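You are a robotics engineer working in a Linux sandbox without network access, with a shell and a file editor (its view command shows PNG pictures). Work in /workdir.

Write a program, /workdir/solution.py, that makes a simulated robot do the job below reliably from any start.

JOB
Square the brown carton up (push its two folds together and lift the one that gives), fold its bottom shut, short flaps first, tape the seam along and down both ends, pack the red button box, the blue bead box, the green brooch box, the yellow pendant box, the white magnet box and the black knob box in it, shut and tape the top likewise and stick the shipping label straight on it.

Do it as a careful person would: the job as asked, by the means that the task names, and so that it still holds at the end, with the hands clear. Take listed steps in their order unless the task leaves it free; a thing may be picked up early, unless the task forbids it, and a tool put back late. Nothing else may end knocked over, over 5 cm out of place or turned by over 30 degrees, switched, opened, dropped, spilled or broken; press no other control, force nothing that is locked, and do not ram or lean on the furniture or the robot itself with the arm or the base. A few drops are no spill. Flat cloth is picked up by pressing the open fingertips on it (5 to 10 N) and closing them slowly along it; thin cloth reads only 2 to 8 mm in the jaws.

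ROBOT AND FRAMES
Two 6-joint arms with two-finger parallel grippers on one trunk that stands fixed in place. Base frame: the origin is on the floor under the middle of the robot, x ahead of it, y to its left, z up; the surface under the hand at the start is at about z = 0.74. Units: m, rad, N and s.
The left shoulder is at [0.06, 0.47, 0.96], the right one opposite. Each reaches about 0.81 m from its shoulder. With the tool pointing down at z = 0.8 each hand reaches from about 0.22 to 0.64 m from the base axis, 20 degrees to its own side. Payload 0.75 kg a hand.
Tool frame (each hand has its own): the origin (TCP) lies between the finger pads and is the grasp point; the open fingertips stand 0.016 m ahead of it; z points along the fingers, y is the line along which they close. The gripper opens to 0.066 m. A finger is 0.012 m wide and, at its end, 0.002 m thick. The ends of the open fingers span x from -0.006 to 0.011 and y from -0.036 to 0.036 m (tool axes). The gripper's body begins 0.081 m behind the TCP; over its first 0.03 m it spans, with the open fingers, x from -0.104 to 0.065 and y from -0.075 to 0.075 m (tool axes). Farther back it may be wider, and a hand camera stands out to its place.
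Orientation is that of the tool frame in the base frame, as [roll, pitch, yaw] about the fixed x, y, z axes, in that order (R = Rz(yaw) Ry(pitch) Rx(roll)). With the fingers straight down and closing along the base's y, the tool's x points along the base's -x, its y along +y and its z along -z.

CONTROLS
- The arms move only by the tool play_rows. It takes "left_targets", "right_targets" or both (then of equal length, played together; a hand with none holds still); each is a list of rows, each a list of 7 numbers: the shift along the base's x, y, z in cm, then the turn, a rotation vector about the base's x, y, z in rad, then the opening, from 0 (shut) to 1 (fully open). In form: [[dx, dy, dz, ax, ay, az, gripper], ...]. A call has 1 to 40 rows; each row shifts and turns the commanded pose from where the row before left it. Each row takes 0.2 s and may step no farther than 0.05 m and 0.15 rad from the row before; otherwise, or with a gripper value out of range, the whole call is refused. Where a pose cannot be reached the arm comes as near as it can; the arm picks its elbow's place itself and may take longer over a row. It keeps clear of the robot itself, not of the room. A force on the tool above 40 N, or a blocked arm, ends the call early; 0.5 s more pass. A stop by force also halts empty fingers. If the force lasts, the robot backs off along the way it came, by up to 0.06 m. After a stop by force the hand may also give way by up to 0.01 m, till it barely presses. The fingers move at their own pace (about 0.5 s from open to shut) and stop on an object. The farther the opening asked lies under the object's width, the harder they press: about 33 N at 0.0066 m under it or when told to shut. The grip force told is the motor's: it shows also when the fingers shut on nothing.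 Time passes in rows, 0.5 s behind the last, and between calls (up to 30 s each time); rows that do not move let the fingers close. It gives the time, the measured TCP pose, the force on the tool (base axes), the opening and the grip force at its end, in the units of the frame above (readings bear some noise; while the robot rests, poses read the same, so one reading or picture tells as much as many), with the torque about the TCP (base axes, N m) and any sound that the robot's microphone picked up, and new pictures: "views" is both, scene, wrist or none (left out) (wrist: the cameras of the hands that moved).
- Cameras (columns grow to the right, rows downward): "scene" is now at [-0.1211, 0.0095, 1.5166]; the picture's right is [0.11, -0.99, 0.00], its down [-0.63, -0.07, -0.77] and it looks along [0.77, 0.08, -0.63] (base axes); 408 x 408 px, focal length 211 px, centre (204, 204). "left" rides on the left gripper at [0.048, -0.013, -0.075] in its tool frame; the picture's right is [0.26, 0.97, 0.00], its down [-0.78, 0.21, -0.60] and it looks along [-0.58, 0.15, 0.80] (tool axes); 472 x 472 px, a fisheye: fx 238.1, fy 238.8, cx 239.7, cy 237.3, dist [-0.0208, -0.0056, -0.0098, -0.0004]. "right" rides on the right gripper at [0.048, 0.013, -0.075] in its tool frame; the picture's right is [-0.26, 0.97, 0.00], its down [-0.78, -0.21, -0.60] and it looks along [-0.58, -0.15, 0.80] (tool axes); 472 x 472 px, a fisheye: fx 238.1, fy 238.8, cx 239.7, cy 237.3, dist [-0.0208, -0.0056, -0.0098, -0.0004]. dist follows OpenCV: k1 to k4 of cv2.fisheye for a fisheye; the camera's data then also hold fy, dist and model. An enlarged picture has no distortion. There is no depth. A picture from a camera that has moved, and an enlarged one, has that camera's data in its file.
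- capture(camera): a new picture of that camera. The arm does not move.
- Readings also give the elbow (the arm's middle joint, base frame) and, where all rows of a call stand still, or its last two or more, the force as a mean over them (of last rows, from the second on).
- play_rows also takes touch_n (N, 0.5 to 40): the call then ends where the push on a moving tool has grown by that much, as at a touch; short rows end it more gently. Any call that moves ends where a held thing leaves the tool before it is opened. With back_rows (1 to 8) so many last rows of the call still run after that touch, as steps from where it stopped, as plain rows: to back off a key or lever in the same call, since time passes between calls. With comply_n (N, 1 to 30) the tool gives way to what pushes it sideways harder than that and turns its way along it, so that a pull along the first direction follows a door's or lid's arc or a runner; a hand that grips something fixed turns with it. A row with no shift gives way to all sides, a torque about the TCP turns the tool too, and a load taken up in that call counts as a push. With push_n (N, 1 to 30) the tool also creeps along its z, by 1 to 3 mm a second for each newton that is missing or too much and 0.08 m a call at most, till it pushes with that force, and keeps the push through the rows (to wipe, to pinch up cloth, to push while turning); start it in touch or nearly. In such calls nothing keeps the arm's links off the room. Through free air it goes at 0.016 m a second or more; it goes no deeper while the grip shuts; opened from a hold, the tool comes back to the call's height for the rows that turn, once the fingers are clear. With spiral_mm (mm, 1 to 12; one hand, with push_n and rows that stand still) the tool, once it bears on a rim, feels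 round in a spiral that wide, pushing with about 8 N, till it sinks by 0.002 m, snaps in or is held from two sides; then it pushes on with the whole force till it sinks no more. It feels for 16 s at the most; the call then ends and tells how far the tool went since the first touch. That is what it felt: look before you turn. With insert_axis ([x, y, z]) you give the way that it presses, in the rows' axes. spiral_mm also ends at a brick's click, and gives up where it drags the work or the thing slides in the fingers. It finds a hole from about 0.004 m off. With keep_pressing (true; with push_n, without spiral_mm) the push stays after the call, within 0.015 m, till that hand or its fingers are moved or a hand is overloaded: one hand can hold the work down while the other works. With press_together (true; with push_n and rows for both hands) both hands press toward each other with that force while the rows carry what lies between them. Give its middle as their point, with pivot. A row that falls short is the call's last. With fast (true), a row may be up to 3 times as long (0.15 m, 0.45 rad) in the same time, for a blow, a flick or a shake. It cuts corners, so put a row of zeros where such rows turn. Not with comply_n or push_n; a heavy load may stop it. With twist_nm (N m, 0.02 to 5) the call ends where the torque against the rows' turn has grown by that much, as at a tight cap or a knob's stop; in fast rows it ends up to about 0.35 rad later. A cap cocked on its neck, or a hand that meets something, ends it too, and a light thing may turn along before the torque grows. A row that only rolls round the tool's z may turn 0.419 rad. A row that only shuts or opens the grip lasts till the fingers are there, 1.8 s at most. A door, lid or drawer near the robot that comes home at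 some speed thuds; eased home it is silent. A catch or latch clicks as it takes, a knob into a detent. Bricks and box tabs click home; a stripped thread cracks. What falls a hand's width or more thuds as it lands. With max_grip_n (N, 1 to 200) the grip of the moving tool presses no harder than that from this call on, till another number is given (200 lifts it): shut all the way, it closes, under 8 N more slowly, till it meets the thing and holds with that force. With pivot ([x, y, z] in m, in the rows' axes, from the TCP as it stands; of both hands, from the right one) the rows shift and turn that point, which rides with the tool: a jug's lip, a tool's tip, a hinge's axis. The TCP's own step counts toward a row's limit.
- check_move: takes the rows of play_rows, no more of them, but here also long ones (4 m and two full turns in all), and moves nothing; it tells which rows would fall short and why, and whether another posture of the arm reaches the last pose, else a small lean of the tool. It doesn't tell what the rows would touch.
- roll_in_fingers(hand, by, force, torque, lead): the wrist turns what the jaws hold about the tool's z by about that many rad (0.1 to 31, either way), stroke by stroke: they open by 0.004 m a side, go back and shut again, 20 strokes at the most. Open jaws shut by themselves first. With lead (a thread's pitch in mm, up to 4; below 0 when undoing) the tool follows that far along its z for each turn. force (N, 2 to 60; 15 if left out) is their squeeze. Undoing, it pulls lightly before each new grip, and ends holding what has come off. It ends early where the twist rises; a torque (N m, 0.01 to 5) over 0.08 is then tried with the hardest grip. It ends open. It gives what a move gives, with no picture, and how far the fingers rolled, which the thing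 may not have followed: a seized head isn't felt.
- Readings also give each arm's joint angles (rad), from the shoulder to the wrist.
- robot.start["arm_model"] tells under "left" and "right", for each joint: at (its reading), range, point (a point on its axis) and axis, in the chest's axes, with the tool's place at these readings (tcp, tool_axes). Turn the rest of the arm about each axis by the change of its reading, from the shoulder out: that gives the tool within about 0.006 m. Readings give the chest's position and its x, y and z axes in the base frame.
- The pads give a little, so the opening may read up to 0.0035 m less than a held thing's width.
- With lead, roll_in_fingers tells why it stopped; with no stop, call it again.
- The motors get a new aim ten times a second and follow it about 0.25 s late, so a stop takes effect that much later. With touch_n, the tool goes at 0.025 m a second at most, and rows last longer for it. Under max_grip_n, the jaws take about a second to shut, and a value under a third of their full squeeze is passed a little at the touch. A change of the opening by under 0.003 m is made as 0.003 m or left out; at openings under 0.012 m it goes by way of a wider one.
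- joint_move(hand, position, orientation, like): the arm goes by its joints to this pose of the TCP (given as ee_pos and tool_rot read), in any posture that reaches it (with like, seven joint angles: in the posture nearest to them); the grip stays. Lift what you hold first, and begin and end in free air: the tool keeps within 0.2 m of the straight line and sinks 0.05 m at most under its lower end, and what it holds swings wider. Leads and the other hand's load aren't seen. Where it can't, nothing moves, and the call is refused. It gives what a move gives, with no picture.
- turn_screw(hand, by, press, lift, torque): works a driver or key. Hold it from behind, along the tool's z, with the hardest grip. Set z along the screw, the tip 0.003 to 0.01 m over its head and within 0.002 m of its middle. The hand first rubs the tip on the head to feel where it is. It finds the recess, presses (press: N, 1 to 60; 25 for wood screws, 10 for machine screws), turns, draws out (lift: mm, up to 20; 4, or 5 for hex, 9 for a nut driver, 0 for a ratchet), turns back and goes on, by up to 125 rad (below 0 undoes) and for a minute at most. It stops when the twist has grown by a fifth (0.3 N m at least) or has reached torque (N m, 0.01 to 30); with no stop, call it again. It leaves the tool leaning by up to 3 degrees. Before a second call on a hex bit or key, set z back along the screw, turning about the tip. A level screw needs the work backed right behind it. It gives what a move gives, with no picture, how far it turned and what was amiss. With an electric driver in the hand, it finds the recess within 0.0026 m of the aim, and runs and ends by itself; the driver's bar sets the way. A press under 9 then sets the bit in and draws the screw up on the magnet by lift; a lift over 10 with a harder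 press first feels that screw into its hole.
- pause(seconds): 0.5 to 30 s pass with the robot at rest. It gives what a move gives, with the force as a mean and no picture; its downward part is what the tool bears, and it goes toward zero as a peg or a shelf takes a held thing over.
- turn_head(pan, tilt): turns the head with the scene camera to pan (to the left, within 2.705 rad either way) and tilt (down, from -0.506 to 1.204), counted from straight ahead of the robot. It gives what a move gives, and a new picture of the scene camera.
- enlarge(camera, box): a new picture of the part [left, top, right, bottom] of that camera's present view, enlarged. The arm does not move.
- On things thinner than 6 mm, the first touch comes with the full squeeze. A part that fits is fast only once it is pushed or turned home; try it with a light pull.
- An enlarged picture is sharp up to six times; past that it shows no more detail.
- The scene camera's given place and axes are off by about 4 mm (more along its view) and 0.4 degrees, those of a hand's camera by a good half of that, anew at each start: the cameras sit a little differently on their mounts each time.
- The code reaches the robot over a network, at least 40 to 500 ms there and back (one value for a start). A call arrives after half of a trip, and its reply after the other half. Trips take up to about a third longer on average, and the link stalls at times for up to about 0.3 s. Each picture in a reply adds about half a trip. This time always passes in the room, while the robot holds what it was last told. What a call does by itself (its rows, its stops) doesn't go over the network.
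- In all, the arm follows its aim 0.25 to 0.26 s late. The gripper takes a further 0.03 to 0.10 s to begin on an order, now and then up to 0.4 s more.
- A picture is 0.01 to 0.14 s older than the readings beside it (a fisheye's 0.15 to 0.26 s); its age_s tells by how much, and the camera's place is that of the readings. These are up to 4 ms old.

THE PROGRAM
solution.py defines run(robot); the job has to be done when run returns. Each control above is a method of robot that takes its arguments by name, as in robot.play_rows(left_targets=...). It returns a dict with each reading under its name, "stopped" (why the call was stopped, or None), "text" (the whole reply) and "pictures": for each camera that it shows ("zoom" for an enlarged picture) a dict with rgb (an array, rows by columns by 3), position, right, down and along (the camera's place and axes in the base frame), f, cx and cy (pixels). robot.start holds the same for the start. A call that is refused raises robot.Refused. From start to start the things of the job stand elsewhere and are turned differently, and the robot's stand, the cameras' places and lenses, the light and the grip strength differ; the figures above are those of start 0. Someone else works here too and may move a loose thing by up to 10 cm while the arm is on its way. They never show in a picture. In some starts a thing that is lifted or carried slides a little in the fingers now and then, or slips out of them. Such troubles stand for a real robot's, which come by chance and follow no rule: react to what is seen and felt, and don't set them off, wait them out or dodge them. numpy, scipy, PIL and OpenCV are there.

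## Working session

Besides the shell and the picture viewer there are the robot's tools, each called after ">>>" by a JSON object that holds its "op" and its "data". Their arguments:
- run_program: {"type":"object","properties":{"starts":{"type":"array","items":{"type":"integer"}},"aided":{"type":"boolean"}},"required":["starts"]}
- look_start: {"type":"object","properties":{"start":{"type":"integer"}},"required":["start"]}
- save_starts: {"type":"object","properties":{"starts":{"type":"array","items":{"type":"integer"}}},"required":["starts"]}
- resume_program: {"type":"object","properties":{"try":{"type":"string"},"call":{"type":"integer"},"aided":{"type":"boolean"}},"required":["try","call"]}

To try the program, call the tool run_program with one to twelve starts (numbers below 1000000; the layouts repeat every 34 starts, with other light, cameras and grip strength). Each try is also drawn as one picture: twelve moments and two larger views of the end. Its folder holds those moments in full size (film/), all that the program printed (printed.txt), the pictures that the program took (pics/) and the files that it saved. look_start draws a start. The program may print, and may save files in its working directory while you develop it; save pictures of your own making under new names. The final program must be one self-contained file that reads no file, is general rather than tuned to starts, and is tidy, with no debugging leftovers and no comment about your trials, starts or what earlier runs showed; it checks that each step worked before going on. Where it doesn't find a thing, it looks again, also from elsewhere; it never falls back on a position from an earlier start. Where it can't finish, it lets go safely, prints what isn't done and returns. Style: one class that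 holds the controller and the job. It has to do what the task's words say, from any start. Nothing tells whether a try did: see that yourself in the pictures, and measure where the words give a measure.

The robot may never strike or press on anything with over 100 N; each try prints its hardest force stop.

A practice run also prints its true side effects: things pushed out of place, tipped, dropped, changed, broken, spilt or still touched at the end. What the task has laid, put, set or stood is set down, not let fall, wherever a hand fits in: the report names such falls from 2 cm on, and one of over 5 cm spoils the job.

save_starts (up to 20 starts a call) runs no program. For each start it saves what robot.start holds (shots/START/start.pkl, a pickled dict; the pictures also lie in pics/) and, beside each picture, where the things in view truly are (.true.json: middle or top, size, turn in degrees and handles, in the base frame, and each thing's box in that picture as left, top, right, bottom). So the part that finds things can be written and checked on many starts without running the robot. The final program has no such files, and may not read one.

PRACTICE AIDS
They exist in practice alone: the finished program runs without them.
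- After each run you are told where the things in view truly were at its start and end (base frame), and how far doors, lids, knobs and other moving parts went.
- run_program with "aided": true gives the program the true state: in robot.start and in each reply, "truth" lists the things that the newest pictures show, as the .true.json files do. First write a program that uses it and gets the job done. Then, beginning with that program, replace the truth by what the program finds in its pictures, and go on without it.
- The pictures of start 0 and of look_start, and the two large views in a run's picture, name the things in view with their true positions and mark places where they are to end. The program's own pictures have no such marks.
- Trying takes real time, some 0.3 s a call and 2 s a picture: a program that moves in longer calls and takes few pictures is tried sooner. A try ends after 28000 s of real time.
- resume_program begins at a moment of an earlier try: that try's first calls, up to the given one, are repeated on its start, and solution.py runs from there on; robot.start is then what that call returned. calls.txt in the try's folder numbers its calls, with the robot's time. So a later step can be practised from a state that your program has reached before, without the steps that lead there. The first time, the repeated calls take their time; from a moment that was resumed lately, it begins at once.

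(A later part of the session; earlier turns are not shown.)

View /workdir/v.png

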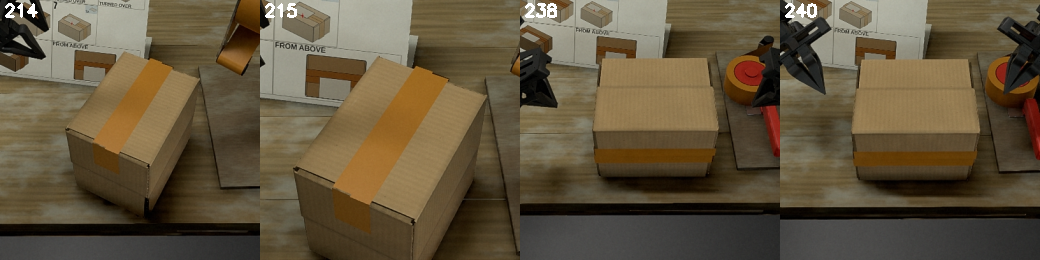

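>>> {"op": "run_program", "data": {"starts": [258,259,260,261,262,263,264,265,266,267,268,269]}}

```text
start 258: the program ran to its end; ended at 1681 s after 787 calls; force stops 0; side effects: none; picture: runs/111_start258/film.png
truly, at the start (base frame, m): brown carton middle [0.463, -0.021, 0.742], turned -92.0 degrees; red button box middle [0.438, 0.283, 0.769], turned -81.0 degrees; brown carton inside top [0.421, -0.019, 0.818], turned -92.0 degrees; blue bead box middle [0.449, 0.189, 0.769], turned -88.0 degrees; green brooch box middle [0.528, 0.292, 0.769], turned -83.0 degrees; yellow pendant box middle [0.538, 0.199, 0.769], turned -81.0 degrees; white magnet box middle [0.617, 0.302, 0.769], turned -88.0 degrees; black knob box middle [0.628, 0.209, 0.769], turned -83.0 degrees; shipping label middle [0.566, -0.523, 0.827], turned -92.0 degrees; brown carton front bottom flap middle [0.377, -0.018, 0.742], turned to 0.0 degrees (shut 90.0, open 0.0); brown carton back bottom flap middle [0.372, -0.168, 0.751], turned to 0.0 degrees (shut 90.0, open 0.0); brown carton left bottom flap middle [0.382, 0.012, 0.748], turned to 0.0 degrees (shut 90.0, open 0.0); order board middle [0.533, 0.246, 0.746], turned -84.0 degrees; brown carton left wall middle [0.464, 0.009, 0.748], turned to 2.0 degrees (shut 90.0, open 0.0); brown carton back wall middle [0.459, -0.17, 0.751], turned to 178.0 degrees (shut 90.0, open 0.0); brown carton left top flap middle [0.547, 0.007, 0.748], turned to 0.0 degrees (shut 90.0, open 0.0)
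truly, at the end (base frame, m): brown carton middle [0.47, 0.047, 0.79], turned -40.0 degrees; black knob box middle [0.395, -0.041, 0.76], turned 140.0 degrees; shipping label middle [0.405, -0.036, 0.84], turned -130.0 degrees; brown carton back top flap middle [0.399, -0.044, 0.838], turned to 90.3 degrees (shut 90.0, open 0.0); brown carton right top flap middle [0.474, -0.058, 0.834], turned to 90.0 degrees (shut 90.0, open 0.0); brown carton back wall middle [0.374, -0.074, 0.79], turned to 91.7 degrees (shut 90.0, open 0.0); order board middle [0.533, 0.247, 0.746], turned -84.0 degrees; brown carton right wall middle [0.504, -0.082, 0.79], turned to 88.3 degrees (shut 90.0, open 0.0); brown carton left top flap middle [0.37, 0.032, 0.834], turned to 90.0 degrees (shut 90.0, open 0.0); brown carton left wall middle [0.34, 0.055, 0.79], turned to 88.3 degrees (shut 90.0, open 0.0); brown carton front top flap middle [0.445, 0.018, 0.838], turned to 90.2 degrees (shut 90.0, open 0.0); red tape gun middle [0.586, -0.38, 0.781], turned -6.0 degrees; tape board middle [0.573, -0.451, 0.746], turned -92.0 degrees; label feeder middle [0.589, -0.523, 0.789], turned -90.0 degrees
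truly, parts that move: brown carton front bottom flap turns from 90 (shut) to 0 (open) degrees: 0 at the start, -1.3 to 90.3 on the way, 90 at the end; brown carton back bottom flap turns from 90 (shut) to 0 (open) degrees: 0 at the start, -1.9 to 90.3 on the way, 90 at the end; brown carton left bottom flap turns from 90 (shut) to 0 (open) degrees: 0 at the start, 0 to 110.6 on the way, 89.7 at the end; brown carton left wall turns from 90 (shut) to 0 (open) degrees: 2 at the start, 2 to 135 on the way, 88.3 at the end; brown carton back wall turns from 90 (shut) to 0 (open) degrees: 178 at the start, 45 to 178 on the way, 91.7 at the end; brown carton left top flap turns from 90 (shut) to 0 (open) degrees: 0 at the start, -2.1 to 106 on the way, 90 at the end; brown carton back top flap turns from 90 (shut) to 0 (open) degrees: 0 at the start, -72.1 to 90.3 on the way, 90.3 at the end; brown carton front top flap turns from 90 (shut) to 0 (open) degrees: 0 at the start, -66.6 to 90.3 on the way, 90.2 at the end

start 259: the program ran to its end; ended at 930 s after 462 calls; force stops 0; side effects: none; picture: runs/111_start259/film.png
truly, at the start (base frame, m): red button box middle [0.329, 0.332, 0.769], turned -86.0 degrees; brown carton inside top [0.41, 0.049, 0.818], turned -94.0 degrees; blue bead box middle [0.331, 0.238, 0.769], turned -93.0 degrees; green brooch box middle [0.419, 0.334, 0.769], turned -88.0 degrees; yellow pendant box middle [0.421, 0.24, 0.769], turned -86.0 degrees; white magnet box middle [0.509, 0.336, 0.769], turned -93.0 degrees; black knob box middle [0.511, 0.242, 0.769], turned -88.0 degrees; shipping label middle [0.422, -0.436, 0.827], turned -90.0 degrees; brown carton back bottom flap middle [0.356, -0.098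, 0.751], turned to 0.0 degrees (shut 90.0, open 0.0); brown carton back wall middle [0.442, -0.104, 0.751], turned to 178.0 degrees (shut 90.0, open 0.0); brown carton front bottom flap middle [0.366, 0.052, 0.742], turned to 0.0 degrees (shut 90.0, open 0.0); brown carton left bottom flap middle [0.372, 0.082, 0.748], turned to 0.0 degrees (shut 90.0, open 0.0); brown carton left wall middle [0.454, 0.076, 0.748], turned to 2.0 degrees (shut 90.0, open 0.0); brown carton back top flap middle [0.528, -0.11, 0.751], turned to 0.0 degrees (shut 90.0, open 0.0); brown carton front top flap middle [0.538, 0.04, 0.742], turned to 0.0 degrees (shut 90.0, open 0.0); order board middle [0.42, 0.287, 0.746], turned -89.0 degrees
truly, at the end (base frame, m): brown carton middle [0.465, 0.05, 0.79], turned -39.0 degrees; black knob box middle [0.398, -0.038, 0.76], turned -128.0 degrees; shipping label middle [0.402, -0.028, 0.84], turned -128.0 degrees; red tape gun middle [0.429, -0.289, 0.781], turned 0.0 degrees; order board middle [0.42, 0.287, 0.746], turned -89.0 degrees; brown carton back top flap middle [0.396, -0.043, 0.838], turned to 90.3 degrees (shut 90.0, open 0.0); brown carton right top flap middle [0.471, -0.055, 0.834], turned to 90.0 degrees (shut 90.0, open 0.0); brown carton back wall middle [0.372, -0.073, 0.79], turned to 91.8 degrees (shut 90.0, open 0.0); tape board middle [0.427, -0.364, 0.746], turned -90.0 degrees; label feeder middle [0.448, -0.436, 0.789], turned -90.0 degrees; brown carton right wall middle [0.501, -0.079, 0.79], turned to 88.2 degrees (shut 90.0, open 0.0); brown carton left top flap middle [0.365, 0.033, 0.834], turned to 90.0 degrees (shut 90.0, open 0.0); brown carton front top flap middle [0.441, 0.02, 0.838], turned to 90.2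 degrees (shut 90.0, open 0.0); brown carton left wall middle [0.335, 0.056, 0.79], turned to 88.2 degrees (shut 90.0, open 0.0); orange t-shirt middle [0.659, 0.521, 0.775], its own corners (two of the hem, then the upper outer ends) [[0.579, 0.526, 0.742], [0.656, 0.545, 0.741], [0.676, 0.422, 0.741], [0.599, 0.593, 0.743]], the middle of its top edge [0.752, 0.469, 0.742], 18% lying open
truly, parts that move: brown carton back bottom flap turns from 90 (shut) to 0 (open) degrees: 0 at the start, -1.6 to 90.3 on the way, 90 at the end; brown carton back wall turns from 90 (shut) to 0 (open) degrees: 178 at the start, 45 to 178 on the way, 91.8 at the end; brown carton front bottom flap turns from 90 (shut) to 0 (open) degrees: 0 at the start, -1.3 to 90.3 on the way, 90 at the end; brown carton left bottom flap turns from 90 (shut) to 0 (open) degrees: 0 at the start, 0 to 109.4 on the way, 89.7 at the end; brown carton left wall turns from 90 (shut) to 0 (open) degrees: 2 at the start, 2 to 135 on the way, 88.2 at the end; brown carton back top flap turns from 90 (shut) to 0 (open) degrees: 0 at the start, -73.8 to 90.3 on the way, 90.3 at the end; brown carton front top flap turns from 90 (shut) to 0 (open) degrees: 0 at the start, -67 to 90.3 on the way, 90.2 at the end; brown carton left top flap turns from 90 (shut) to 0 (open) degrees: 0 at the start, 0 to 106.9 on the way, 90 at the end

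start 260: the program ran to its end; ended at 1139 s after 586 calls; force stops 0; side effects: none; picture: runs/111_start260/film.png
truly, at the start (base frame, m): red button box middle [0.429, 0.441, 0.769], turned -83.0 degrees; brown carton inside top [0.437, 0.161, 0.818], turned -94.0 degrees; blue bead box middle [0.435, 0.347, 0.769], turned -90.0 degrees; green brooch box middle [0.519, 0.447, 0.769], turned -85.0 degrees; yellow pendant box middle [0.525, 0.353, 0.769], turned -83.0 degrees; white magnet box middle [0.608, 0.454, 0.769], turned -90.0 degrees; black knob box middle [0.615, 0.36, 0.769], turned -85.0 degrees; shipping label middle [0.547, -0.372, 0.827], turned -90.0 degrees; brown carton back bottom flap middle [0.382, 0.014, 0.751], turned to 0.0 degrees (shut 90.0, open 0.0); brown carton back wall middle [0.468, 0.008, 0.751], turned to 178.0 degrees (shut 90.0, open 0.0); brown carton front bottom flap middle [0.393, 0.164, 0.742], turned to 0.0 degrees (shut 90.0, open 0.0); brown carton left bottom flap middle [0.399, 0.193, 0.748], turned to 0.0 degrees (shut 90.0, open 0.0); brown carton left wall middle [0.481, 0.188, 0.748], turned to 2.0 degrees (shut 90.0, open 0.0); brown carton back top flap middle [0.555, 0.002, 0.751], turned to 0.0 degrees (shut 90.0, open 0.0); brown carton front top flap middle [0.565, 0.152, 0.742], turned to 0.0 degrees (shut 90.0, open 0.0); order board middle [0.522, 0.4, 0.746], turned -86.0 degrees
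truly, at the end (base frame, m): brown carton middle [0.466, 0.048, 0.79], turned -39.0 degrees; black knob box middle [0.397, -0.045, 0.76], turned -128.0 degrees; shipping label middle [0.403, -0.034, 0.84], turned -128.0 degrees; brown carton back top flap middle [0.399, -0.046, 0.838], turned to 90.3 degrees (shut 90.0, open 0.0); brown carton right top flap middle [0.473, -0.058, 0.834], turned to 90.0 degrees (shut 90.0, open 0.0); brown carton back wall middle [0.375, -0.076, 0.79], turned to 92.5 degrees (shut 90.0, open 0.0); brown carton right wall middle [0.504, -0.081, 0.79], turned to 87.5 degrees (shut 90.0, open 0.0); red tape gun middle [0.553, -0.225, 0.781], turned 0.0 degrees; brown carton left top flap middle [0.368, 0.03, 0.834], turned to 90.0 degrees (shut 90.0, open 0.0); order board middle [0.522, 0.4, 0.746], turned -86.0 degrees; label feeder middle [0.573, -0.372, 0.789], turned -90.0 degrees; tape board middle [0.552, -0.3, 0.746], turned -90.0 degrees; brown carton front top flap middle [0.442, 0.018, 0.838], turned to 90.2 degrees (shut 90.0, open 0.0); brown carton left wall middle [0.337, 0.052, 0.79], turned to 87.5 degrees (shut 90.0, open 0.0); brown carton front bottom flap middle [0.442, 0.018, 0.742], turned to 90.0 degrees (shut 90.0, open 0.0)
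truly, parts that move: brown carton back bottom flap turns from 90 (shut) to 0 (open) degrees: 0 at the start, -4.2 to 90.3 on the way, 90 at the end; brown carton back wall turns from 90 (shut) to 0 (open) degrees: 178 at the start, 45 to 178 on the way, 92.5 at the end; brown carton front bottom flap turns from 90 (shut) to 0 (open) degrees: 0 at the start, -8.7 to 90.3 on the way, 90 at the end; brown carton left bottom flap turns from 90 (shut) to 0 (open) degrees: 0 at the start, 0 to 104.3 on the way, 89.7 at the end; brown carton left wall turns from 90 (shut) to 0 (open) degrees: 2 at the start, 2 to 135 on the way, 87.5 at the end; brown carton back top flap turns from 90 (shut) to 0 (open) degrees: 0 at the start, -71.7 to 90.3 on the way, 90.3 at the end; brown carton front top flap turns from 90 (shut) to 0 (open) degrees: 0 at the start, -67.2 to 90.3 on the way, 90.2 at the end; brown carton left top flap turns from 90 (shut) to 0 (open) degrees: 0 at the start, 0 to 108.9 on the way, 90 at the end

start 261: the program ran to its end; ended at 1044 s after 521 calls; force stops 0; side effects: none; picture: runs/111_start261/film.png
truly, at the start (base frame, m): brown carton middle [0.401, 0.131, 0.742], turned -103.0 degrees; red button box middle [0.363, 0.422, 0.769], turned -84.0 degrees; brown carton inside top [0.36, 0.141, 0.818], turned -103.0 degrees; blue bead box middle [0.368, 0.328, 0.769], turned -91.0 degrees; green brooch box middle [0.453, 0.427, 0.769], turned -86.0 degrees; yellow pendant box middle [0.458, 0.333, 0.769], turned -84.0 degrees; white magnet box middle [0.543, 0.432, 0.769], turned -91.0 degrees; black knob box middle [0.548, 0.338, 0.769], turned -86.0 degrees; shipping label middle [0.469, -0.362, 0.827], turned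 -90.0 degrees; brown carton back bottom flap middle [0.283, 0.005, 0.751], turned to 0.0 degrees (shut 90.0, open 0.0); brown carton back wall middle [0.367, -0.015, 0.751], turned to 178.0 degrees (shut 90.0, open 0.0); brown carton front bottom flap middle [0.317, 0.151, 0.742], turned to 0.0 degrees (shut 90.0, open 0.0); brown carton left bottom flap middle [0.328, 0.179, 0.748], turned to 0.0 degrees (shut 90.0, open 0.0); brown carton back top flap middle [0.451, -0.035, 0.751], turned to 0.0 degrees (shut 90.0, open 0.0); brown carton left wall middle [0.408, 0.16, 0.748], turned to 2.0 degrees (shut 90.0, open 0.0); brown carton front top flap middle [0.485, 0.111, 0.742], turned to 0.0 degrees (shut 90.0, open 0.0)
truly, at the end (base frame, m): brown carton middle [0.459, 0.047, 0.79], turned -39.0 degrees; black knob box middle [0.386, -0.045, 0.76], turned -128.0 degrees; shipping label middle [0.395, -0.033, 0.84], turned -129.0 degrees; red tape gun middle [0.479, -0.214, 0.781], turned 0.0 degrees; brown carton back top flap middle [0.388, -0.045, 0.838], turned to 90.3 degrees (shut 90.0, open 0.0); label feeder middle [0.495, -0.362, 0.789], turned -90.0 degrees; brown carton right top flap middle [0.465, -0.058, 0.834], turned to 90.0 degrees (shut 90.0, open 0.0); brown carton back wall middle [0.364, -0.075, 0.79], turned to 91.1 degrees (shut 90.0, open 0.0); tape board middle [0.474, -0.29, 0.746], turned -90.0 degrees; order board middle [0.456, 0.38, 0.746], turned -87.0 degrees; brown carton right wall middle [0.495, -0.081, 0.79], turned to 88.9 degrees (shut 90.0, open 0.0); brown carton left top flap middle [0.359, 0.03, 0.834], turned to 90.0 degrees (shut 90.0, open 0.0); brown carton left wall middle [0.328, 0.053, 0.79], turned to 88.9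 degrees (shut 90.0, open 0.0); brown carton front top flap middle [0.435, 0.017, 0.838], turned to 90.2 degrees (shut 90.0, open 0.0); carton leaflet middle [0.74, 0.181, 0.873], turned -97.0 degrees
truly, parts that move: brown carton back bottom flap turns from 90 (shut) to 0 (open) degrees: 0 at the start, -1.6 to 90.3 on the way, 90 at the end; brown carton back wall turns from 90 (shut) to 0 (open) degrees: 178 at the start, 45 to 178 on the way, 91.1 at the end; brown carton front bottom flap turns from 90 (shut) to 0 (open) degrees: 0 at the start, 0 to 90.3 on the way, 90 at the end; brown carton left bottom flap turns from 90 (shut) to 0 (open) degrees: 0 at the start, 0 to 108.5 on the way, 89.7 at the end; brown carton back top flap turns from 90 (shut) to 0 (open) degrees: 0 at the start, -70.3 to 90.3 on the way, 90.3 at the end; brown carton left wall turns from 90 (shut) to 0 (open) degrees: 2 at the start, 2 to 135 on the way, 88.9 at the end; brown carton front top flap turns from 90 (shut) to 0 (open) degrees: 0 at the start, -70.8 to 90.3 on the way, 90.2 at the end; brown carton left top flap turns from 90 (shut) to 0 (open) degrees: 0 at the start, 0 to 103.2 on the way, 90 at the end

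start 262: the program ran to its end; ended at 1206 s after 550 calls; force stops 0; side effects: none; picture: runs/111_start262/film.png
truly, at the start (base frame, m): red button box middle [0.344, 0.283, 0.769], turned -88.0 degrees; brown carton inside top [0.368, -0.013, 0.818], turned -82.0 degrees; blue bead box middle [0.343, 0.189, 0.769], turned -95.0 degrees; green brooch box middle [0.434, 0.281, 0.769], turned -90.0 degrees; yellow pendant box middle [0.433, 0.187, 0.769], turned -88.0 degrees; white magnet box middle [0.524, 0.279, 0.769], turned -95.0 degrees; black knob box middle [0.523, 0.185, 0.769], turned -90.0 degrees; shipping label middle [0.446, -0.517, 0.827], turned -91.0 degrees; brown carton left bottom flap middle [0.323, 0.011, 0.748], turned to 0.0 degrees (shut 90.0, open 0.0); brown carton front bottom flap middle [0.324, -0.02, 0.742], turned to 0.0 degrees (shut 90.0, open 0.0); brown carton left wall middle [0.405, 0.022, 0.748], turned to 2.0 degrees (shut 90.0, open 0.0); brown carton back bottom flap middle [0.345, -0.168, 0.751], turned to 0.0 degrees (shut 90.0, open 0.0); brown carton back wall middle [0.431, -0.156, 0.751], turned to 178.0 degrees (shut 90.0, open 0.0); brown carton left top flap middle [0.486, 0.034, 0.748], turned to 0.0 degrees (shut 90.0, open 0.0); brown carton front top flap middle [0.495, 0.005, 0.742], turned to 0.0 degrees (shut 90.0, open 0.0); brown carton back top flap middle [0.516, -0.143, 0.751], turned to 0.0 degrees (shut 90.0, open 0.0)
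truly, at the end (base frame, m): brown carton middle [0.468, 0.041, 0.79], turned -39.0 degrees; black knob box middle [0.397, -0.05, 0.76], turned -129.0 degrees; shipping label middle [0.404, -0.033, 0.84], turned -127.0 degrees; brown carton back top flap middle [0.396, -0.049, 0.838], turned to 90.3 degrees (shut 90.0, open 0.0); brown carton right top flap middle [0.473, -0.062, 0.834], turned to 89.9 degrees (shut 90.0, open 0.0); order board middle [0.433, 0.234, 0.746], turned -91.0 degrees; red tape gun middle [0.455, -0.369, 0.781], turned -1.0 degrees; brown carton back wall middle [0.372, -0.079, 0.79], turned to 90.7 degrees (shut 90.0, open 0.0); brown carton right wall middle [0.503, -0.086, 0.79], turned to 89.3 degrees (shut 90.0, open 0.0); brown carton left top flap middle [0.367, 0.025, 0.834], turned to 89.9 degrees (shut 90.0, open 0.0); brown carton front top flap middle [0.444, 0.012, 0.838], turned to 90.2 degrees (shut 90.0, open 0.0); brown carton left wall middle [0.337, 0.049, 0.79], turned to 89.3 degrees (shut 90.0, open 0.0); tape board middle [0.453, -0.445, 0.746], turned -91.0 degrees; label feeder middle [0.472, -0.517, 0.789], turned -91.0 degrees; orange t-shirt middle [0.659, 0.471, 0.775], its own corners (two of the hem, then the upper outer ends) [[0.579, 0.476, 0.742], [0.656, 0.495, 0.741], [0.676, 0.371, 0.741], [0.599, 0.543, 0.743]], the middle of its top edge [0.752, 0.419, 0.742], 18% lying open; carton leaflet middle [0.696, -0.068, 0.873], turned -92.0 degrees
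truly, parts that move: brown carton left bottom flap turns from 90 (shut) to 0 (open) degrees: 0 at the start, 0 to 107.9 on the way, 89.7 at the end; brown carton front bottom flap turns from 90 (shut) to 0 (open) degrees: 0 at the start, -0.1 to 90.3 on the way, 90 at the end; brown carton left wall turns from 90 (shut) to 0 (open) degrees: 2 at the start, 2 to 135 on the way, 89.3 at the end; brown carton back bottom flap turns from 90 (shut) to 0 (open) degrees: 0 at the start, -1.7 to 90.3 on the way, 90 at the end; brown carton back wall turns from 90 (shut) to 0 (open) degrees: 178 at the start, 45 to 178 on the way, 90.7 at the end; brown carton left top flap turns from 90 (shut) to 0 (open) degrees: 0 at the start, 0 to 105.7 on the way, 89.9 at the end; brown carton front top flap turns from 90 (shut) to 0 (open) degrees: 0 at the start, -67.2 to 90.3 on the way, 90.2 at the end; brown carton back top flap turns from 90 (shut) to 0 (open) degrees: 0 at the start, -74 to 90.3 on the way, 90.3 at the end

start 263: the program ran to its end; ended at 1471 s after 391 calls; force stops 0; side effects: none; picture: runs/111_start263/film.png
truly, at the start (base frame, m): red button box middle [0.339, 0.409, 0.769], turned -100.0 degrees; brown carton inside top [0.419, 0.071, 0.818], turned -86.0 degrees; blue bead box middle [0.319, 0.317, 0.769], turned -107.0 degrees; green brooch box middle [0.427, 0.389, 0.769], turned -102.0 degrees; yellow pendant box middle [0.406, 0.297, 0.769], turned -100.0 degrees; white magnet box middle [0.515, 0.369, 0.769], turned -107.0 degrees; black knob box middle [0.494, 0.277, 0.769], turned -102.0 degrees; shipping label middle [0.443, -0.465, 0.827], turned -88.0 degrees; brown carton back bottom flap middle [0.386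, -0.082, 0.751], turned to 0.0 degrees (shut 90.0, open 0.0); brown carton front bottom flap middle [0.375, 0.068, 0.742], turned to 0.0 degrees (shut 90.0, open 0.0); brown carton left bottom flap middle [0.376, 0.098, 0.748], turned to 0.0 degrees (shut 90.0, open 0.0); brown carton back wall middle [0.472, -0.075, 0.751], turned to 178.0 degrees (shut 90.0, open 0.0); brown carton left wall middle [0.459, 0.104, 0.748], turned to 2.0 degrees (shut 90.0, open 0.0); order board middle [0.417, 0.343, 0.746], turned -103.0 degrees; brown carton back top flap middle [0.558, -0.069, 0.751], turned to 0.0 degrees (shut 90.0, open 0.0); brown carton front top flap middle [0.547, 0.081, 0.742], turned to 0.0 degrees (shut 90.0, open 0.0)
truly, at the end (base frame, m): brown carton middle [0.353, -0.077, 0.864], turned -27.0 degrees; red button box middle [0.339, 0.409, 0.769], turned -100.0 degrees; blue bead box middle [0.319, 0.317, 0.769], turned -107.0 degrees; green brooch box middle [0.427, 0.389, 0.769], turned -102.0 degrees; yellow pendant box middle [0.406, 0.297, 0.769], turned -100.0 degrees; white magnet box middle [0.515, 0.369, 0.769], turned -107.0 degrees; black knob box middle [0.494, 0.277, 0.769], turned -102.0 degrees; shipping label middle [0.443, -0.465, 0.827], turned -88.0 degrees; brown carton front bottom flap middle [0.366, -0.051, 0.936], turned to 50.5 degrees (shut 90.0, open 0.0); brown carton right bottom flap middle [0.451, -0.04, 0.909], turned to 88.1 degrees (shut 90.0, open 0.0); brown carton right wall middle [0.485, -0.057, 0.864], turned to 88.6 degrees (shut 90.0, open 0.0); brown carton back bottom flap middle [0.412, 0.032, 0.936], turned to 52.1 degrees (shut 90.0, open 0.0); order board middle [0.417, 0.343, 0.746], turned -103.0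 degrees; brown carton back wall middle [0.426, 0.059, 0.864], turned to 91.4 degrees (shut 90.0, open 0.0); brown carton left bottom flap middle [0.328, 0.021, 0.91], turned to 88.0 degrees (shut 90.0, open 0.0); brown carton front top flap middle [0.354, -0.076, 0.778], turned to 1.8 degrees (shut 90.0, open 0.0)
truly, parts that move: brown carton back bottom flap turns from 90 (shut) to 0 (open) degrees: 0 at the start, -1.6 to 90.3 on the way, 52.1 at the end; brown carton front bottom flap turns from 90 (shut) to 0 (open) degrees: 0 at the start, -1.5 to 90.3 on the way, 50.5 at the end; brown carton left bottom flap turns from 90 (shut) to 0 (open) degrees: 0 at the start, 0 to 111.4 on the way, 88 at the end; brown carton back wall turns from 90 (shut) to 0 (open) degrees: 178 at the start, 45 to 178 on the way, 91.4 at the end; brown carton left wall turns from 90 (shut) to 0 (open) degrees: 2 at the start, 2 to 135 on the way, 88.6 at the end; brown carton back top flap turns from 90 (shut) to 0 (open) degrees: 0 at the start, 0 to 1.4 on the way, 1.4 at the end; brown carton front top flap turns from 90 (shut) to 0 (open) degrees: 0 at the start, -0.2 to 1.8 on the way, 1.8 at the end; brown carton left top flap turns from 90 (shut) to 0 (open) degrees: 0 at the start, 0 to 0 on the way, 0 at the end
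Stopped: the tape gun has slipped out and cannot be found. Not done: tape the bottom; turn the carton over; pack all the boxes; fold the top shut; tape the top; stick the label on.

start 264: the program ran to its end; ended at 1027 s after 521 calls; force stops 0; side effects: none; picture: runs/111_start264/film.png
truly, at the start (base frame, m): brown carton middle [0.397, 0.049, 0.742], turned -89.0 degrees; red button box middle [0.417, 0.406, 0.769], turned 178.0 degrees; brown carton inside top [0.355, 0.048, 0.818], turned -89.0 degrees; blue bead box middle [0.324, 0.414, 0.769], turned 171.0 degrees; green brooch box middle [0.41, 0.316, 0.769], turned 176.0 degrees; yellow pendant box middle [0.316, 0.324, 0.769], turned 178.0 degrees; white magnet box middle [0.402, 0.226, 0.769], turned 171.0 degrees; black knob box middle [0.309, 0.234, 0.769], turned 176.0 degrees; shipping label middle [0.438, -0.474, 0.827], turned -93.0 degrees; brown carton front bottom flap middle [0.31, 0.047, 0.742], turned to 0.0 degrees (shut 90.0, open 0.0); brown carton left bottom flap middle [0.314, 0.077, 0.748], turned to 0.0 degrees (shut 90.0, open 0.0); brown carton left wall middle [0.396, 0.079, 0.748], turned to 2.0 degrees (shut 90.0, open 0.0); brown carton back wall middle [0.4, -0.101, 0.751], turned to 178.0 degrees (shut 90.0, open 0.0); brown carton back bottom flap middle [0.314, -0.103, 0.751], turned to 0.0 degrees (shut 90.0, open 0.0); brown carton front top flap middle [0.483, 0.051, 0.742], turned to 0.0 degrees (shut 90.0, open 0.0); brown carton left top flap middle [0.478, 0.081, 0.748], turned to 0.0 degrees (shut 90.0, open 0.0)
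truly, at the end (base frame, m): brown carton middle [0.47, 0.042, 0.79], turned -39.0 degrees; black knob box middle [0.406, -0.041, 0.76], turned 141.0 degrees; shipping label middle [0.408, -0.036, 0.84], turned -129.0 degrees; red tape gun middle [0.453, -0.331, 0.781], turned -4.0 degrees; order board middle [0.363, 0.32, 0.746], turned 175.0 degrees; brown carton back top flap middle [0.402, -0.051, 0.838], turned to 90.3 degrees (shut 90.0, open 0.0); brown carton right top flap middle [0.476, -0.064, 0.834], turned to 90.0 degrees (shut 90.0, open 0.0); brown carton back wall middle [0.378, -0.081, 0.79], turned to 92.2 degrees (shut 90.0, open 0.0); brown carton right wall middle [0.507, -0.087, 0.79], turned to 87.8 degrees (shut 90.0, open 0.0); tape board middle [0.447, -0.403, 0.746], turned -93.0 degrees; brown carton left top flap middle [0.371, 0.025, 0.834], turned to 90.0 degrees (shut 90.0, open 0.0); brown carton front top flap middle [0.446, 0.012, 0.838], turned to 90.2 degrees (shut 90.0, open 0.0); brown carton left wall middle [0.341, 0.048, 0.79], turned to 87.8 degrees (shut 90.0, open 0.0); label feeder middle [0.463, -0.476, 0.789], turned -93.0 degrees; carton leaflet middle [0.694, 0.11, 0.873], turned -85.0 degrees; orange t-shirt middle [0.659, 0.521, 0.775], its own corners (two of the hem, then the upper outer ends) [[0.579, 0.526, 0.742], [0.656, 0.545, 0.741], [0.676, 0.421, 0.741], [0.599, 0.593, 0.743]], the middle of its top edge [0.752, 0.469, 0.742], 18% lying open
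truly, parts that move: brown carton front bottom flap turns from 90 (shut) to 0 (open) degrees: 0 at the start, -0.5 to 90.3 on the way, 90 at the end; brown carton left bottom flap turns from 90 (shut) to 0 (open) degrees: 0 at the start, 0 to 108.4 on the way, 89.7 at the end; brown carton left wall turns from 90 (shut) to 0 (open) degrees: 2 at the start, 2 to 135 on the way, 87.8 at the end; brown carton back wall turns from 90 (shut) to 0 (open) degrees: 178 at the start, 45 to 178 on the way, 92.2 at the end; brown carton back bottom flap turns from 90 (shut) to 0 (open) degrees: 0 at the start, -1.7 to 90.3 on the way, 90 at the end; brown carton front top flap turns from 90 (shut) to 0 (open) degrees: 0 at the start, -69.9 to 90.3 on the way, 90.2 at the end; brown carton left top flap turns from 90 (shut) to 0 (open) degrees: 0 at the start, 0 to 107 on the way, 90 at the end; brown carton back top flap turns from 90 (shut) to 0 (open) degrees: 0 at the start, -68 to 90.3 on the way, 90.3 at the end

start 265: the program ran to its end; ended at 1003 s after 480 calls; force stops 0; side effects: none; picture: runs/111_start265/film.png
truly, at the start (base frame, m): brown carton middle [0.419, 0.179, 0.742], turned -82.0 degrees; red button box middle [0.358, 0.467, 0.769], turned -83.0 degrees; brown carton inside top [0.377, 0.174, 0.818], turned -82.0 degrees; blue bead box middle [0.365, 0.373, 0.769], turned -90.0 degrees; green brooch box middle [0.448, 0.473, 0.769], turned -85.0 degrees; yellow pendant box middle [0.455, 0.379, 0.769], turned -83.0 degrees; white magnet box middle [0.538, 0.479, 0.769], turned -90.0 degrees; black knob box middle [0.544, 0.386, 0.769], turned -85.0 degrees; shipping label middle [0.433, -0.317, 0.827], turned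 -88.0 degrees; brown carton back bottom flap middle [0.353, 0.019, 0.751], turned to 0.0 degrees (shut 90.0, open 0.0); brown carton back wall middle [0.439, 0.031, 0.751], turned to 178.0 degrees (shut 90.0, open 0.0); brown carton front bottom flap middle [0.334, 0.168, 0.742], turned to 0.0 degrees (shut 90.0, open 0.0); brown carton left bottom flap middle [0.333, 0.198, 0.748], turned to 0.0 degrees (shut 90.0, open 0.0); red tape gun middle [0.431, -0.169, 0.781], turned 2.0 degrees; brown carton left wall middle [0.415, 0.209, 0.748], turned to 2.0 degrees (shut 90.0, open 0.0); brown carton back top flap middle [0.524, 0.042, 0.751], turned to 0.0 degrees (shut 90.0, open 0.0)
truly, at the end (base frame, m): brown carton middle [0.464, 0.084, 0.79], turned -40.0 degrees; black knob box middle [0.391, -0.004, 0.76], turned -129.0 degrees; shipping label middle [0.4, 0.004, 0.84], turned -129.0 degrees; label feeder middle [0.459, -0.316, 0.789], turned -88.0 degrees; red tape gun middle [0.433, -0.168, 0.781], turned 3.0 degrees; tape board middle [0.435, -0.245, 0.746], turned -88.0 degrees; brown carton left top flap middle [0.364, 0.069, 0.834], turned to 90.0 degrees (shut 90.0, open 0.0); brown carton front top flap middle [0.44, 0.055, 0.838], turned to 90.2 degrees (shut 90.0, open 0.0); brown carton left wall middle [0.334, 0.093, 0.79], turned to 88.6 degrees (shut 90.0, open 0.0); brown carton back top flap middle [0.393, -0.006, 0.838], turned to 90.3 degrees (shut 90.0, open 0.0); brown carton right top flap middle [0.468, -0.02, 0.834], turned to 90.0 degrees (shut 90.0, open 0.0); order board middle [0.451, 0.426, 0.746], turned -86.0 degrees; brown carton back wall middle [0.368, -0.036, 0.79], turned to 91.4 degrees (shut 90.0, open 0.0); brown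 carton right wall middle [0.498, -0.044, 0.79], turned to 88.6 degrees (shut 90.0, open 0.0); carton leaflet middle [0.762, 0.198, 0.873], turned -98.0 degrees
truly, parts that move: brown carton back bottom flap turns from 90 (shut) to 0 (open) degrees: 0 at the start, -1.6 to 90.3 on the way, 90 at the end; brown carton back wall turns from 90 (shut) to 0 (open) degrees: 178 at the start, 45 to 178 on the way, 91.4 at the end; brown carton front bottom flap turns from 90 (shut) to 0 (open) degrees: 0 at the start, 0 to 90.3 on the way, 90 at the end; brown carton left bottom flap turns from 90 (shut) to 0 (open) degrees: 0 at the start, 0 to 111.1 on the way, 89.7 at the end; brown carton left wall turns from 90 (shut) to 0 (open) degrees: 2 at the start, 2 to 135 on the way, 88.6 at the end; brown carton back top flap turns from 90 (shut) to 0 (open) degrees: 0 at the start, -73.5 to 90.3 on the way, 90.3 at the end; brown carton left top flap turns from 90 (shut) to 0 (open) degrees: 0 at the start, 0 to 108.8 on the way, 90 at the end; brown carton front top flap turns from 90 (shut) to 0 (open) degrees: 0 at the start, -69.6 to 90.3 on the way, 90.2 at the end

start 266: the program ran to its end; ended at 985 s after 490 calls; force stops 0; side effects: none; picture: runs/111_start266/film.png
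truly, at the start (base frame, m): brown carton middle [0.439, 0.154, 0.742], turned -80.0 degrees; red button box middle [0.372, 0.448, 0.769], turned -87.0 degrees; brown carton inside top [0.397, 0.147, 0.818], turned -80.0 degrees; blue bead box middle [0.372, 0.354, 0.769], turned -94.0 degrees; green brooch box middle [0.462, 0.447, 0.769], turned -89.0 degrees; yellow pendant box middle [0.462, 0.353, 0.769], turned -87.0 degrees; white magnet box middle [0.552, 0.447, 0.769], turned -94.0 degrees; black knob box middle [0.552, 0.353, 0.769], turned -89.0 degrees; shipping label middle [0.436, -0.341, 0.827], turned -89.0 degrees; brown carton back bottom flap middle [0.381, -0.009, 0.751], turned to 0.0 degrees (shut 90.0, open 0.0); brown carton back wall middle [0.466, 0.007, 0.751], turned to 178.0 degrees (shut 90.0, open 0.0); brown carton front bottom flap middle [0.354, 0.139, 0.742], turned to 0.0 degrees (shut 90.0, open 0.0); brown carton left bottom flap middle [0.352, 0.169, 0.748], turned to 0.0 degrees (shut 90.0, open 0.0); red tape gun middle [0.437, -0.194, 0.781], turned 1.0 degrees; brown carton back top flap middle [0.551, 0.022, 0.751], turned to 0.0 degrees (shut 90.0, open 0.0); brown carton left wall middle [0.434, 0.184, 0.748], turned to 2.0 degrees (shut 90.0, open 0.0)
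truly, at the end (base frame, m): brown carton middle [0.467, 0.06, 0.79], turned -39.0 degrees; black knob box middle [0.399, -0.029, 0.76], turned -129.0 degrees; shipping label middle [0.403, -0.02, 0.84], turned -129.0 degrees; red tape gun middle [0.437, -0.197, 0.781], turned 1.0 degrees; label feeder middle [0.462, -0.341, 0.789], turned -89.0 degrees; tape board middle [0.44, -0.269, 0.746], turned -89.0 degrees; brown carton back top flap middle [0.398, -0.032, 0.838], turned to 90.3 degrees (shut 90.0, open 0.0); brown carton right top flap middle [0.473, -0.045, 0.834], turned to 90.0 degrees (shut 90.0, open 0.0); brown carton back wall middle [0.374, -0.061, 0.79], turned to 91.8 degrees (shut 90.0, open 0.0); order board middle [0.462, 0.4, 0.746], turned -90.0 degrees; brown carton left top flap middle [0.368, 0.044, 0.834], turned to 90.0 degrees (shut 90.0, open 0.0); brown carton right wall middle [0.503, -0.068, 0.79], turned to 88.2 degrees (shut 90.0, open 0.0); brown carton left wall middle [0.338, 0.067, 0.79], turned to 88.2 degrees (shut 90.0, open 0.0); brown carton front top flap middle [0.443, 0.031, 0.838], turned to 90.2 degrees (shut 90.0, open 0.0)
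truly, parts that move: brown carton back bottom flap turns from 90 (shut) to 0 (open) degrees: 0 at the start, -1.6 to 90.3 on the way, 90 at the end; brown carton back wall turns from 90 (shut) to 0 (open) degrees: 178 at the start, 45 to 178 on the way, 91.8 at the end; brown carton front bottom flap turns from 90 (shut) to 0 (open) degrees: 0 at the start, -1.5 to 90.3 on the way, 90 at the end; brown carton left bottom flap turns from 90 (shut) to 0 (open) degrees: 0 at the start, 0 to 111.8 on the way, 89.7 at the end; brown carton back top flap turns from 90 (shut) to 0 (open) degrees: 0 at the start, -74.9 to 90.3 on the way, 90.3 at the end; brown carton left wall turns from 90 (shut) to 0 (open) degrees: 2 at the start, 2 to 135 on the way, 88.2 at the end; brown carton left top flap turns from 90 (shut) to 0 (open) degrees: 0 at the start, 0 to 111.1 on the way, 90 at the end; brown carton front top flap turns from 90 (shut) to 0 (open) degrees: 0 at the start, -67.3 to 90.3 on the way, 90.2 at the end

start 267: the program ran to its end; ended at 1043 s after 461 calls; force stops 0; side effects: none; picture: runs/111_start267/film.png
truly, at the start (base frame, m): brown carton middle [0.425, 0.08, 0.742], turned -88.0 degrees; red button box middle [0.414, 0.387, 0.769], turned -92.0 degrees; brown carton inside top [0.383, 0.078, 0.818], turned -88.0 degrees; blue bead box middle [0.406, 0.293, 0.769], turned -99.0 degrees; green brooch box middle [0.504, 0.379, 0.769], turned -94.0 degrees; yellow pendant box middle [0.495, 0.286, 0.769], turned -92.0 degrees; white magnet box middle [0.593, 0.372, 0.769], turned -99.0 degrees; black knob box middle [0.585, 0.278, 0.769], turned -94.0 degrees; shipping label middle [0.511, -0.425, 0.827], turned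 -95.0 degrees; brown carton back bottom flap middle [0.344, -0.073, 0.751], turned to 0.0 degrees (shut 90.0, open 0.0); brown carton front bottom flap middle [0.338, 0.077, 0.742], turned to 0.0 degrees (shut 90.0, open 0.0); brown carton left bottom flap middle [0.341, 0.107, 0.748], turned to 0.0 degrees (shut 90.0, open 0.0); brown carton back wall middle [0.43, -0.07, 0.751], turned to 178.0 degrees (shut 90.0, open 0.0); brown carton left wall middle [0.424, 0.11, 0.748], turned to 2.0 degrees (shut 90.0, open 0.0); brown carton back top flap middle [0.516, -0.067, 0.751], turned to 0.0 degrees (shut 90.0, open 0.0); brown carton front top flap middle [0.511, 0.083, 0.742], turned to 0.0 degrees (shut 90.0, open 0.0)
truly, at the end (base frame, m): brown carton middle [0.465, 0.055, 0.79], turned -38.0 degrees; black knob box middle [0.395, -0.039, 0.76], turned -128.0 degrees; shipping label middle [0.402, -0.027, 0.84], turned -129.0 degrees; brown carton back top flap middle [0.395, -0.038, 0.838], turned to 90.3 degrees (shut 90.0, open 0.0); brown carton right top flap middle [0.471, -0.05, 0.834], turned to 89.9 degrees (shut 90.0, open 0.0); brown carton back wall middle [0.371, -0.067, 0.79], turned to 91.1 degrees (shut 90.0, open 0.0); order board middle [0.499, 0.332, 0.746], turned -95.0 degrees; red tape gun middle [0.532, -0.282, 0.781], turned -6.0 degrees; brown carton right wall middle [0.502, -0.073, 0.79], turned to 88.9 degrees (shut 90.0, open 0.0); brown carton left top flap middle [0.365, 0.037, 0.834], turned to 89.9 degrees (shut 90.0, open 0.0); tape board middle [0.522, -0.354, 0.746], turned -95.0 degrees; brown carton front top flap middle [0.441, 0.025, 0.838], turned to 90.2 degrees (shut 90.0, open 0.0); brown carton left wall middle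 [0.334, 0.06, 0.79], turned to 88.9 degrees (shut 90.0, open 0.0); label feeder middle [0.536, -0.428, 0.789], turned -95.0 degrees
truly, parts that move: brown carton back bottom flap turns from 90 (shut) to 0 (open) degrees: 0 at the start, -1.6 to 90.3 on the way, 90 at the end; brown carton front bottom flap turns from 90 (shut) to 0 (open) degrees: 0 at the start, -0.4 to 90.3 on the way, 90 at the end; brown carton left bottom flap turns from 90 (shut) to 0 (open) degrees: 0 at the start, 0 to 106.9 on the way, 89.7 at the end; brown carton back wall turns from 90 (shut) to 0 (open) degrees: 178 at the start, 45 to 178 on the way, 91.1 at the end; brown carton left wall turns from 90 (shut) to 0 (open) degrees: 2 at the start, 2 to 135 on the way, 88.9 at the end; brown carton back top flap turns from 90 (shut) to 0 (open) degrees: 0 at the start, -69 to 90.3 on the way, 90.3 at the end; brown carton front top flap turns from 90 (shut) to 0 (open) degrees: 0 at the start, -67.4 to 90.3 on the way, 90.2 at the end; brown carton left top flap turns from 90 (shut) to 0 (open) degrees: 0 at the start, 0 to 109.6 on the way, 89.9 at the end

start 268: the program ran to its end; ended at 1003 s after 483 calls; force stops 0; side effects: none; picture: runs/111_start268/film.png
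truly, at the start (base frame, m): brown carton middle [0.476, 0.125, 0.742], turned -106.0 degrees; red button box middle [0.409, 0.428, 0.769], turned -89.0 degrees; brown carton inside top [0.435, 0.136, 0.818], turned -106.0 degrees; blue bead box middle [0.406, 0.334, 0.769], turned -96.0 degrees; green brooch box middle [0.499, 0.425, 0.769], turned -91.0 degrees; yellow pendant box middle [0.496, 0.331, 0.769], turned -89.0 degrees; white magnet box middle [0.589, 0.422, 0.769], turned -96.0 degrees; black knob box middle [0.586, 0.328, 0.769], turned -91.0 degrees; shipping label middle [0.507, -0.376, 0.827], turned -93.0 degrees; brown carton back bottom flap middle [0.351, 0.005, 0.751], turned to 0.0 degrees (shut 90.0, open 0.0); brown carton back wall middle [0.434, -0.019, 0.751], turned to 178.0 degrees (shut 90.0, open 0.0); brown carton back top flap middle [0.517, -0.043, 0.751], turned to 0.0 degrees (shut 90.0, open 0.0); order board middle [0.497, 0.378, 0.746], turned -92.0 degrees; brown carton front bottom flap middle [0.393, 0.149, 0.742], turned to 0.0 degrees (shut 90.0, open 0.0); brown carton left bottom flap middle [0.405, 0.177, 0.748], turned to 0.0 degrees (shut 90.0, open 0.0); brown carton left wall middle [0.484, 0.154, 0.748], turned to 2.0 degrees (shut 90.0, open 0.0)
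truly, at the end (base frame, m): brown carton middle [0.471, 0.044, 0.79], turned -39.0 degrees; black knob box middle [0.399, -0.048, 0.76], turned -129.0 degrees; shipping label middle [0.408, -0.032, 0.84], turned -125.0 degrees; brown carton back top flap middle [0.401, -0.048, 0.838], turned to 90.3 degrees (shut 90.0, open 0.0); brown carton right top flap middle [0.477, -0.061, 0.834], turned to 90.0 degrees (shut 90.0, open 0.0); brown carton back wall middle [0.377, -0.078, 0.79], turned to 91.4 degrees (shut 90.0, open 0.0); red tape gun middle [0.521, -0.227, 0.781], turned -3.0 degrees; order board middle [0.497, 0.378, 0.746], turned -92.0 degrees; label feeder middle [0.533, -0.377, 0.789], turned -93.0 degrees; brown carton right wall middle [0.507, -0.084, 0.79], turned to 88.6 degrees (shut 90.0, open 0.0); tape board middle [0.515, -0.304, 0.746], turned -93.0 degrees; brown carton left top flap middle [0.371, 0.027, 0.834], turned to 90.0 degrees (shut 90.0, open 0.0); brown carton front top flap middle [0.447, 0.014, 0.838], turned to 90.3 degrees (shut 90.0, open 0.0); brown carton left wall middle [0.34, 0.05, 0.79], turned to 88.6 degrees (shut 90.0, open 0.0)
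truly, parts that move: brown carton back bottom flap turns from 90 (shut) to 0 (open) degrees: 0 at the start, -1.6 to 90.3 on the way, 90 at the end; brown carton back wall turns from 90 (shut) to 0 (open) degrees: 178 at the start, 45 to 178 on the way, 91.4 at the end; brown carton back top flap turns from 90 (shut) to 0 (open) degrees: 0 at the start, -71.1 to 90.3 on the way, 90.3 at the end; brown carton front bottom flap turns from 90 (shut) to 0 (open) degrees: 0 at the start, -1.4 to 90.3 on the way, 90 at the end; brown carton left bottom flap turns from 90 (shut) to 0 (open) degrees: 0 at the start, 0 to 107.3 on the way, 89.7 at the end; brown carton left wall turns from 90 (shut) to 0 (open) degrees: 2 at the start, 2 to 135 on the way, 88.6 at the end; brown carton left top flap turns from 90 (shut) to 0 (open) degrees: 0 at the start, -0.2 to 106.3 on the way, 90 at the end; brown carton front top flap turns from 90 (shut) to 0 (open) degrees: 0 at the start, -69.3 to 90.3 on the way, 90.3 at the end

start 269: the program ran to its end; ended at 1087 s after 541 calls; force stops 0; side effects: none; picture: runs/111_start269/film.png
truly, at the start (base frame, m): brown carton middle [0.377, 0.101, 0.742], turned -77.0 degrees; red button box middle [0.326, 0.381, 0.769], turned -83.0 degrees; brown carton inside top [0.336, 0.091, 0.818], turned -77.0 degrees; blue bead box middle [0.334, 0.288, 0.769], turned -90.0 degrees; green brooch box middle [0.416, 0.388, 0.769], turned -85.0 degrees; yellow pendant box middle [0.423, 0.295, 0.769], turned -83.0 degrees; white magnet box middle [0.506, 0.395, 0.769], turned -90.0 degrees; black knob box middle [0.513, 0.302, 0.769], turned -85.0 degrees; shipping label middle [0.433, -0.398, 0.827],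 turned -90.0 degrees; brown carton back wall middle [0.411, -0.045, 0.751], turned to 178.0 degrees (shut 90.0, open 0.0); brown carton back bottom flap middle [0.327, -0.065, 0.751], turned to 0.0 degrees (shut 90.0, open 0.0); brown carton front bottom flap middle [0.293, 0.081, 0.742], turned to 0.0 degrees (shut 90.0, open 0.0); brown carton left bottom flap middle [0.29, 0.112, 0.748], turned to 0.0 degrees (shut 90.0, open 0.0); brown carton left wall middle [0.371, 0.13, 0.748], turned to 2.0 degrees (shut 90.0, open 0.0); brown carton back top flap middle [0.495, -0.026, 0.751], turned to 0.0 degrees (shut 90.0, open 0.0); brown carton front top flap middle [0.461, 0.12, 0.742], turned to 0.0 degrees (shut 90.0, open 0.0)
truly, at the end (base frame, m): brown carton middle [0.464, 0.052, 0.79], turned -39.0 degrees; black knob box middle [0.394, -0.039, 0.76], turned -129.0 degrees; shipping label middle [0.403, -0.033, 0.84], turned -130.0 degrees; red tape gun middle [0.44, -0.253, 0.781], turned 0.0 degrees; brown carton back top flap middle [0.395, -0.041, 0.838], turned to 90.3 degrees (shut 90.0, open 0.0); order board middle [0.42, 0.341, 0.746], turned -86.0 degrees; brown carton right top flap middle [0.47, -0.053, 0.834], turned to 90.0 degrees (shut 90.0, open 0.0); label feeder middle [0.459, -0.397, 0.789], turned -90.0 degrees; tape board middle [0.438, -0.325, 0.746], turned -90.0 degrees; brown carton back wall middle [0.371, -0.07, 0.79], turned to 91.7 degrees (shut 90.0, open 0.0); brown carton right wall middle [0.5, -0.077, 0.79], turned to 88.3 degrees (shut 90.0, open 0.0); brown carton left top flap middle [0.365, 0.035, 0.834], turned to 90.0 degrees (shut 90.0, open 0.0); brown carton left wall middle [0.335, 0.058, 0.79], turned to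 88.3 degrees (shut 90.0, open 0.0); brown carton front top flap middle [0.44, 0.022, 0.838], turned to 90.2 degrees (shut 90.0, open 0.0)
truly, parts that move: brown carton back wall turns from 90 (shut) to 0 (open) degrees: 178 at the start, 45 to 178 on the way, 91.7 at the end; brown carton back bottom flap turns from 90 (shut) to 0 (open) degrees: 0 at the start, -1.6 to 90.3 on the way, 90 at the end; brown carton front bottom flap turns from 90 (shut) to 0 (open) degrees: 0 at the start, -0.6 to 90.3 on the way, 90 at the end; brown carton left bottom flap turns from 90 (shut) to 0 (open) degrees: 0 at the start, 0 to 110.1 on the way, 89.7 at the end; brown carton left wall turns from 90 (shut) to 0 (open) degrees: 2 at the start, 2 to 135 on the way, 88.3 at the end; brown carton back top flap turns from 90 (shut) to 0 (open) degrees: 0 at the start, -70.8 to 90.3 on the way, 90.3 at the end; brown carton front top flap turns from 90 (shut) to 0 (open) degrees: 0 at the start, -69.3 to 90.3 on the way, 90.2 at the end; brown carton left top flap turns from 90 (shut) to 0 (open) degrees: 0 at the start, 0 to 109 on the way, 90 at the end
```

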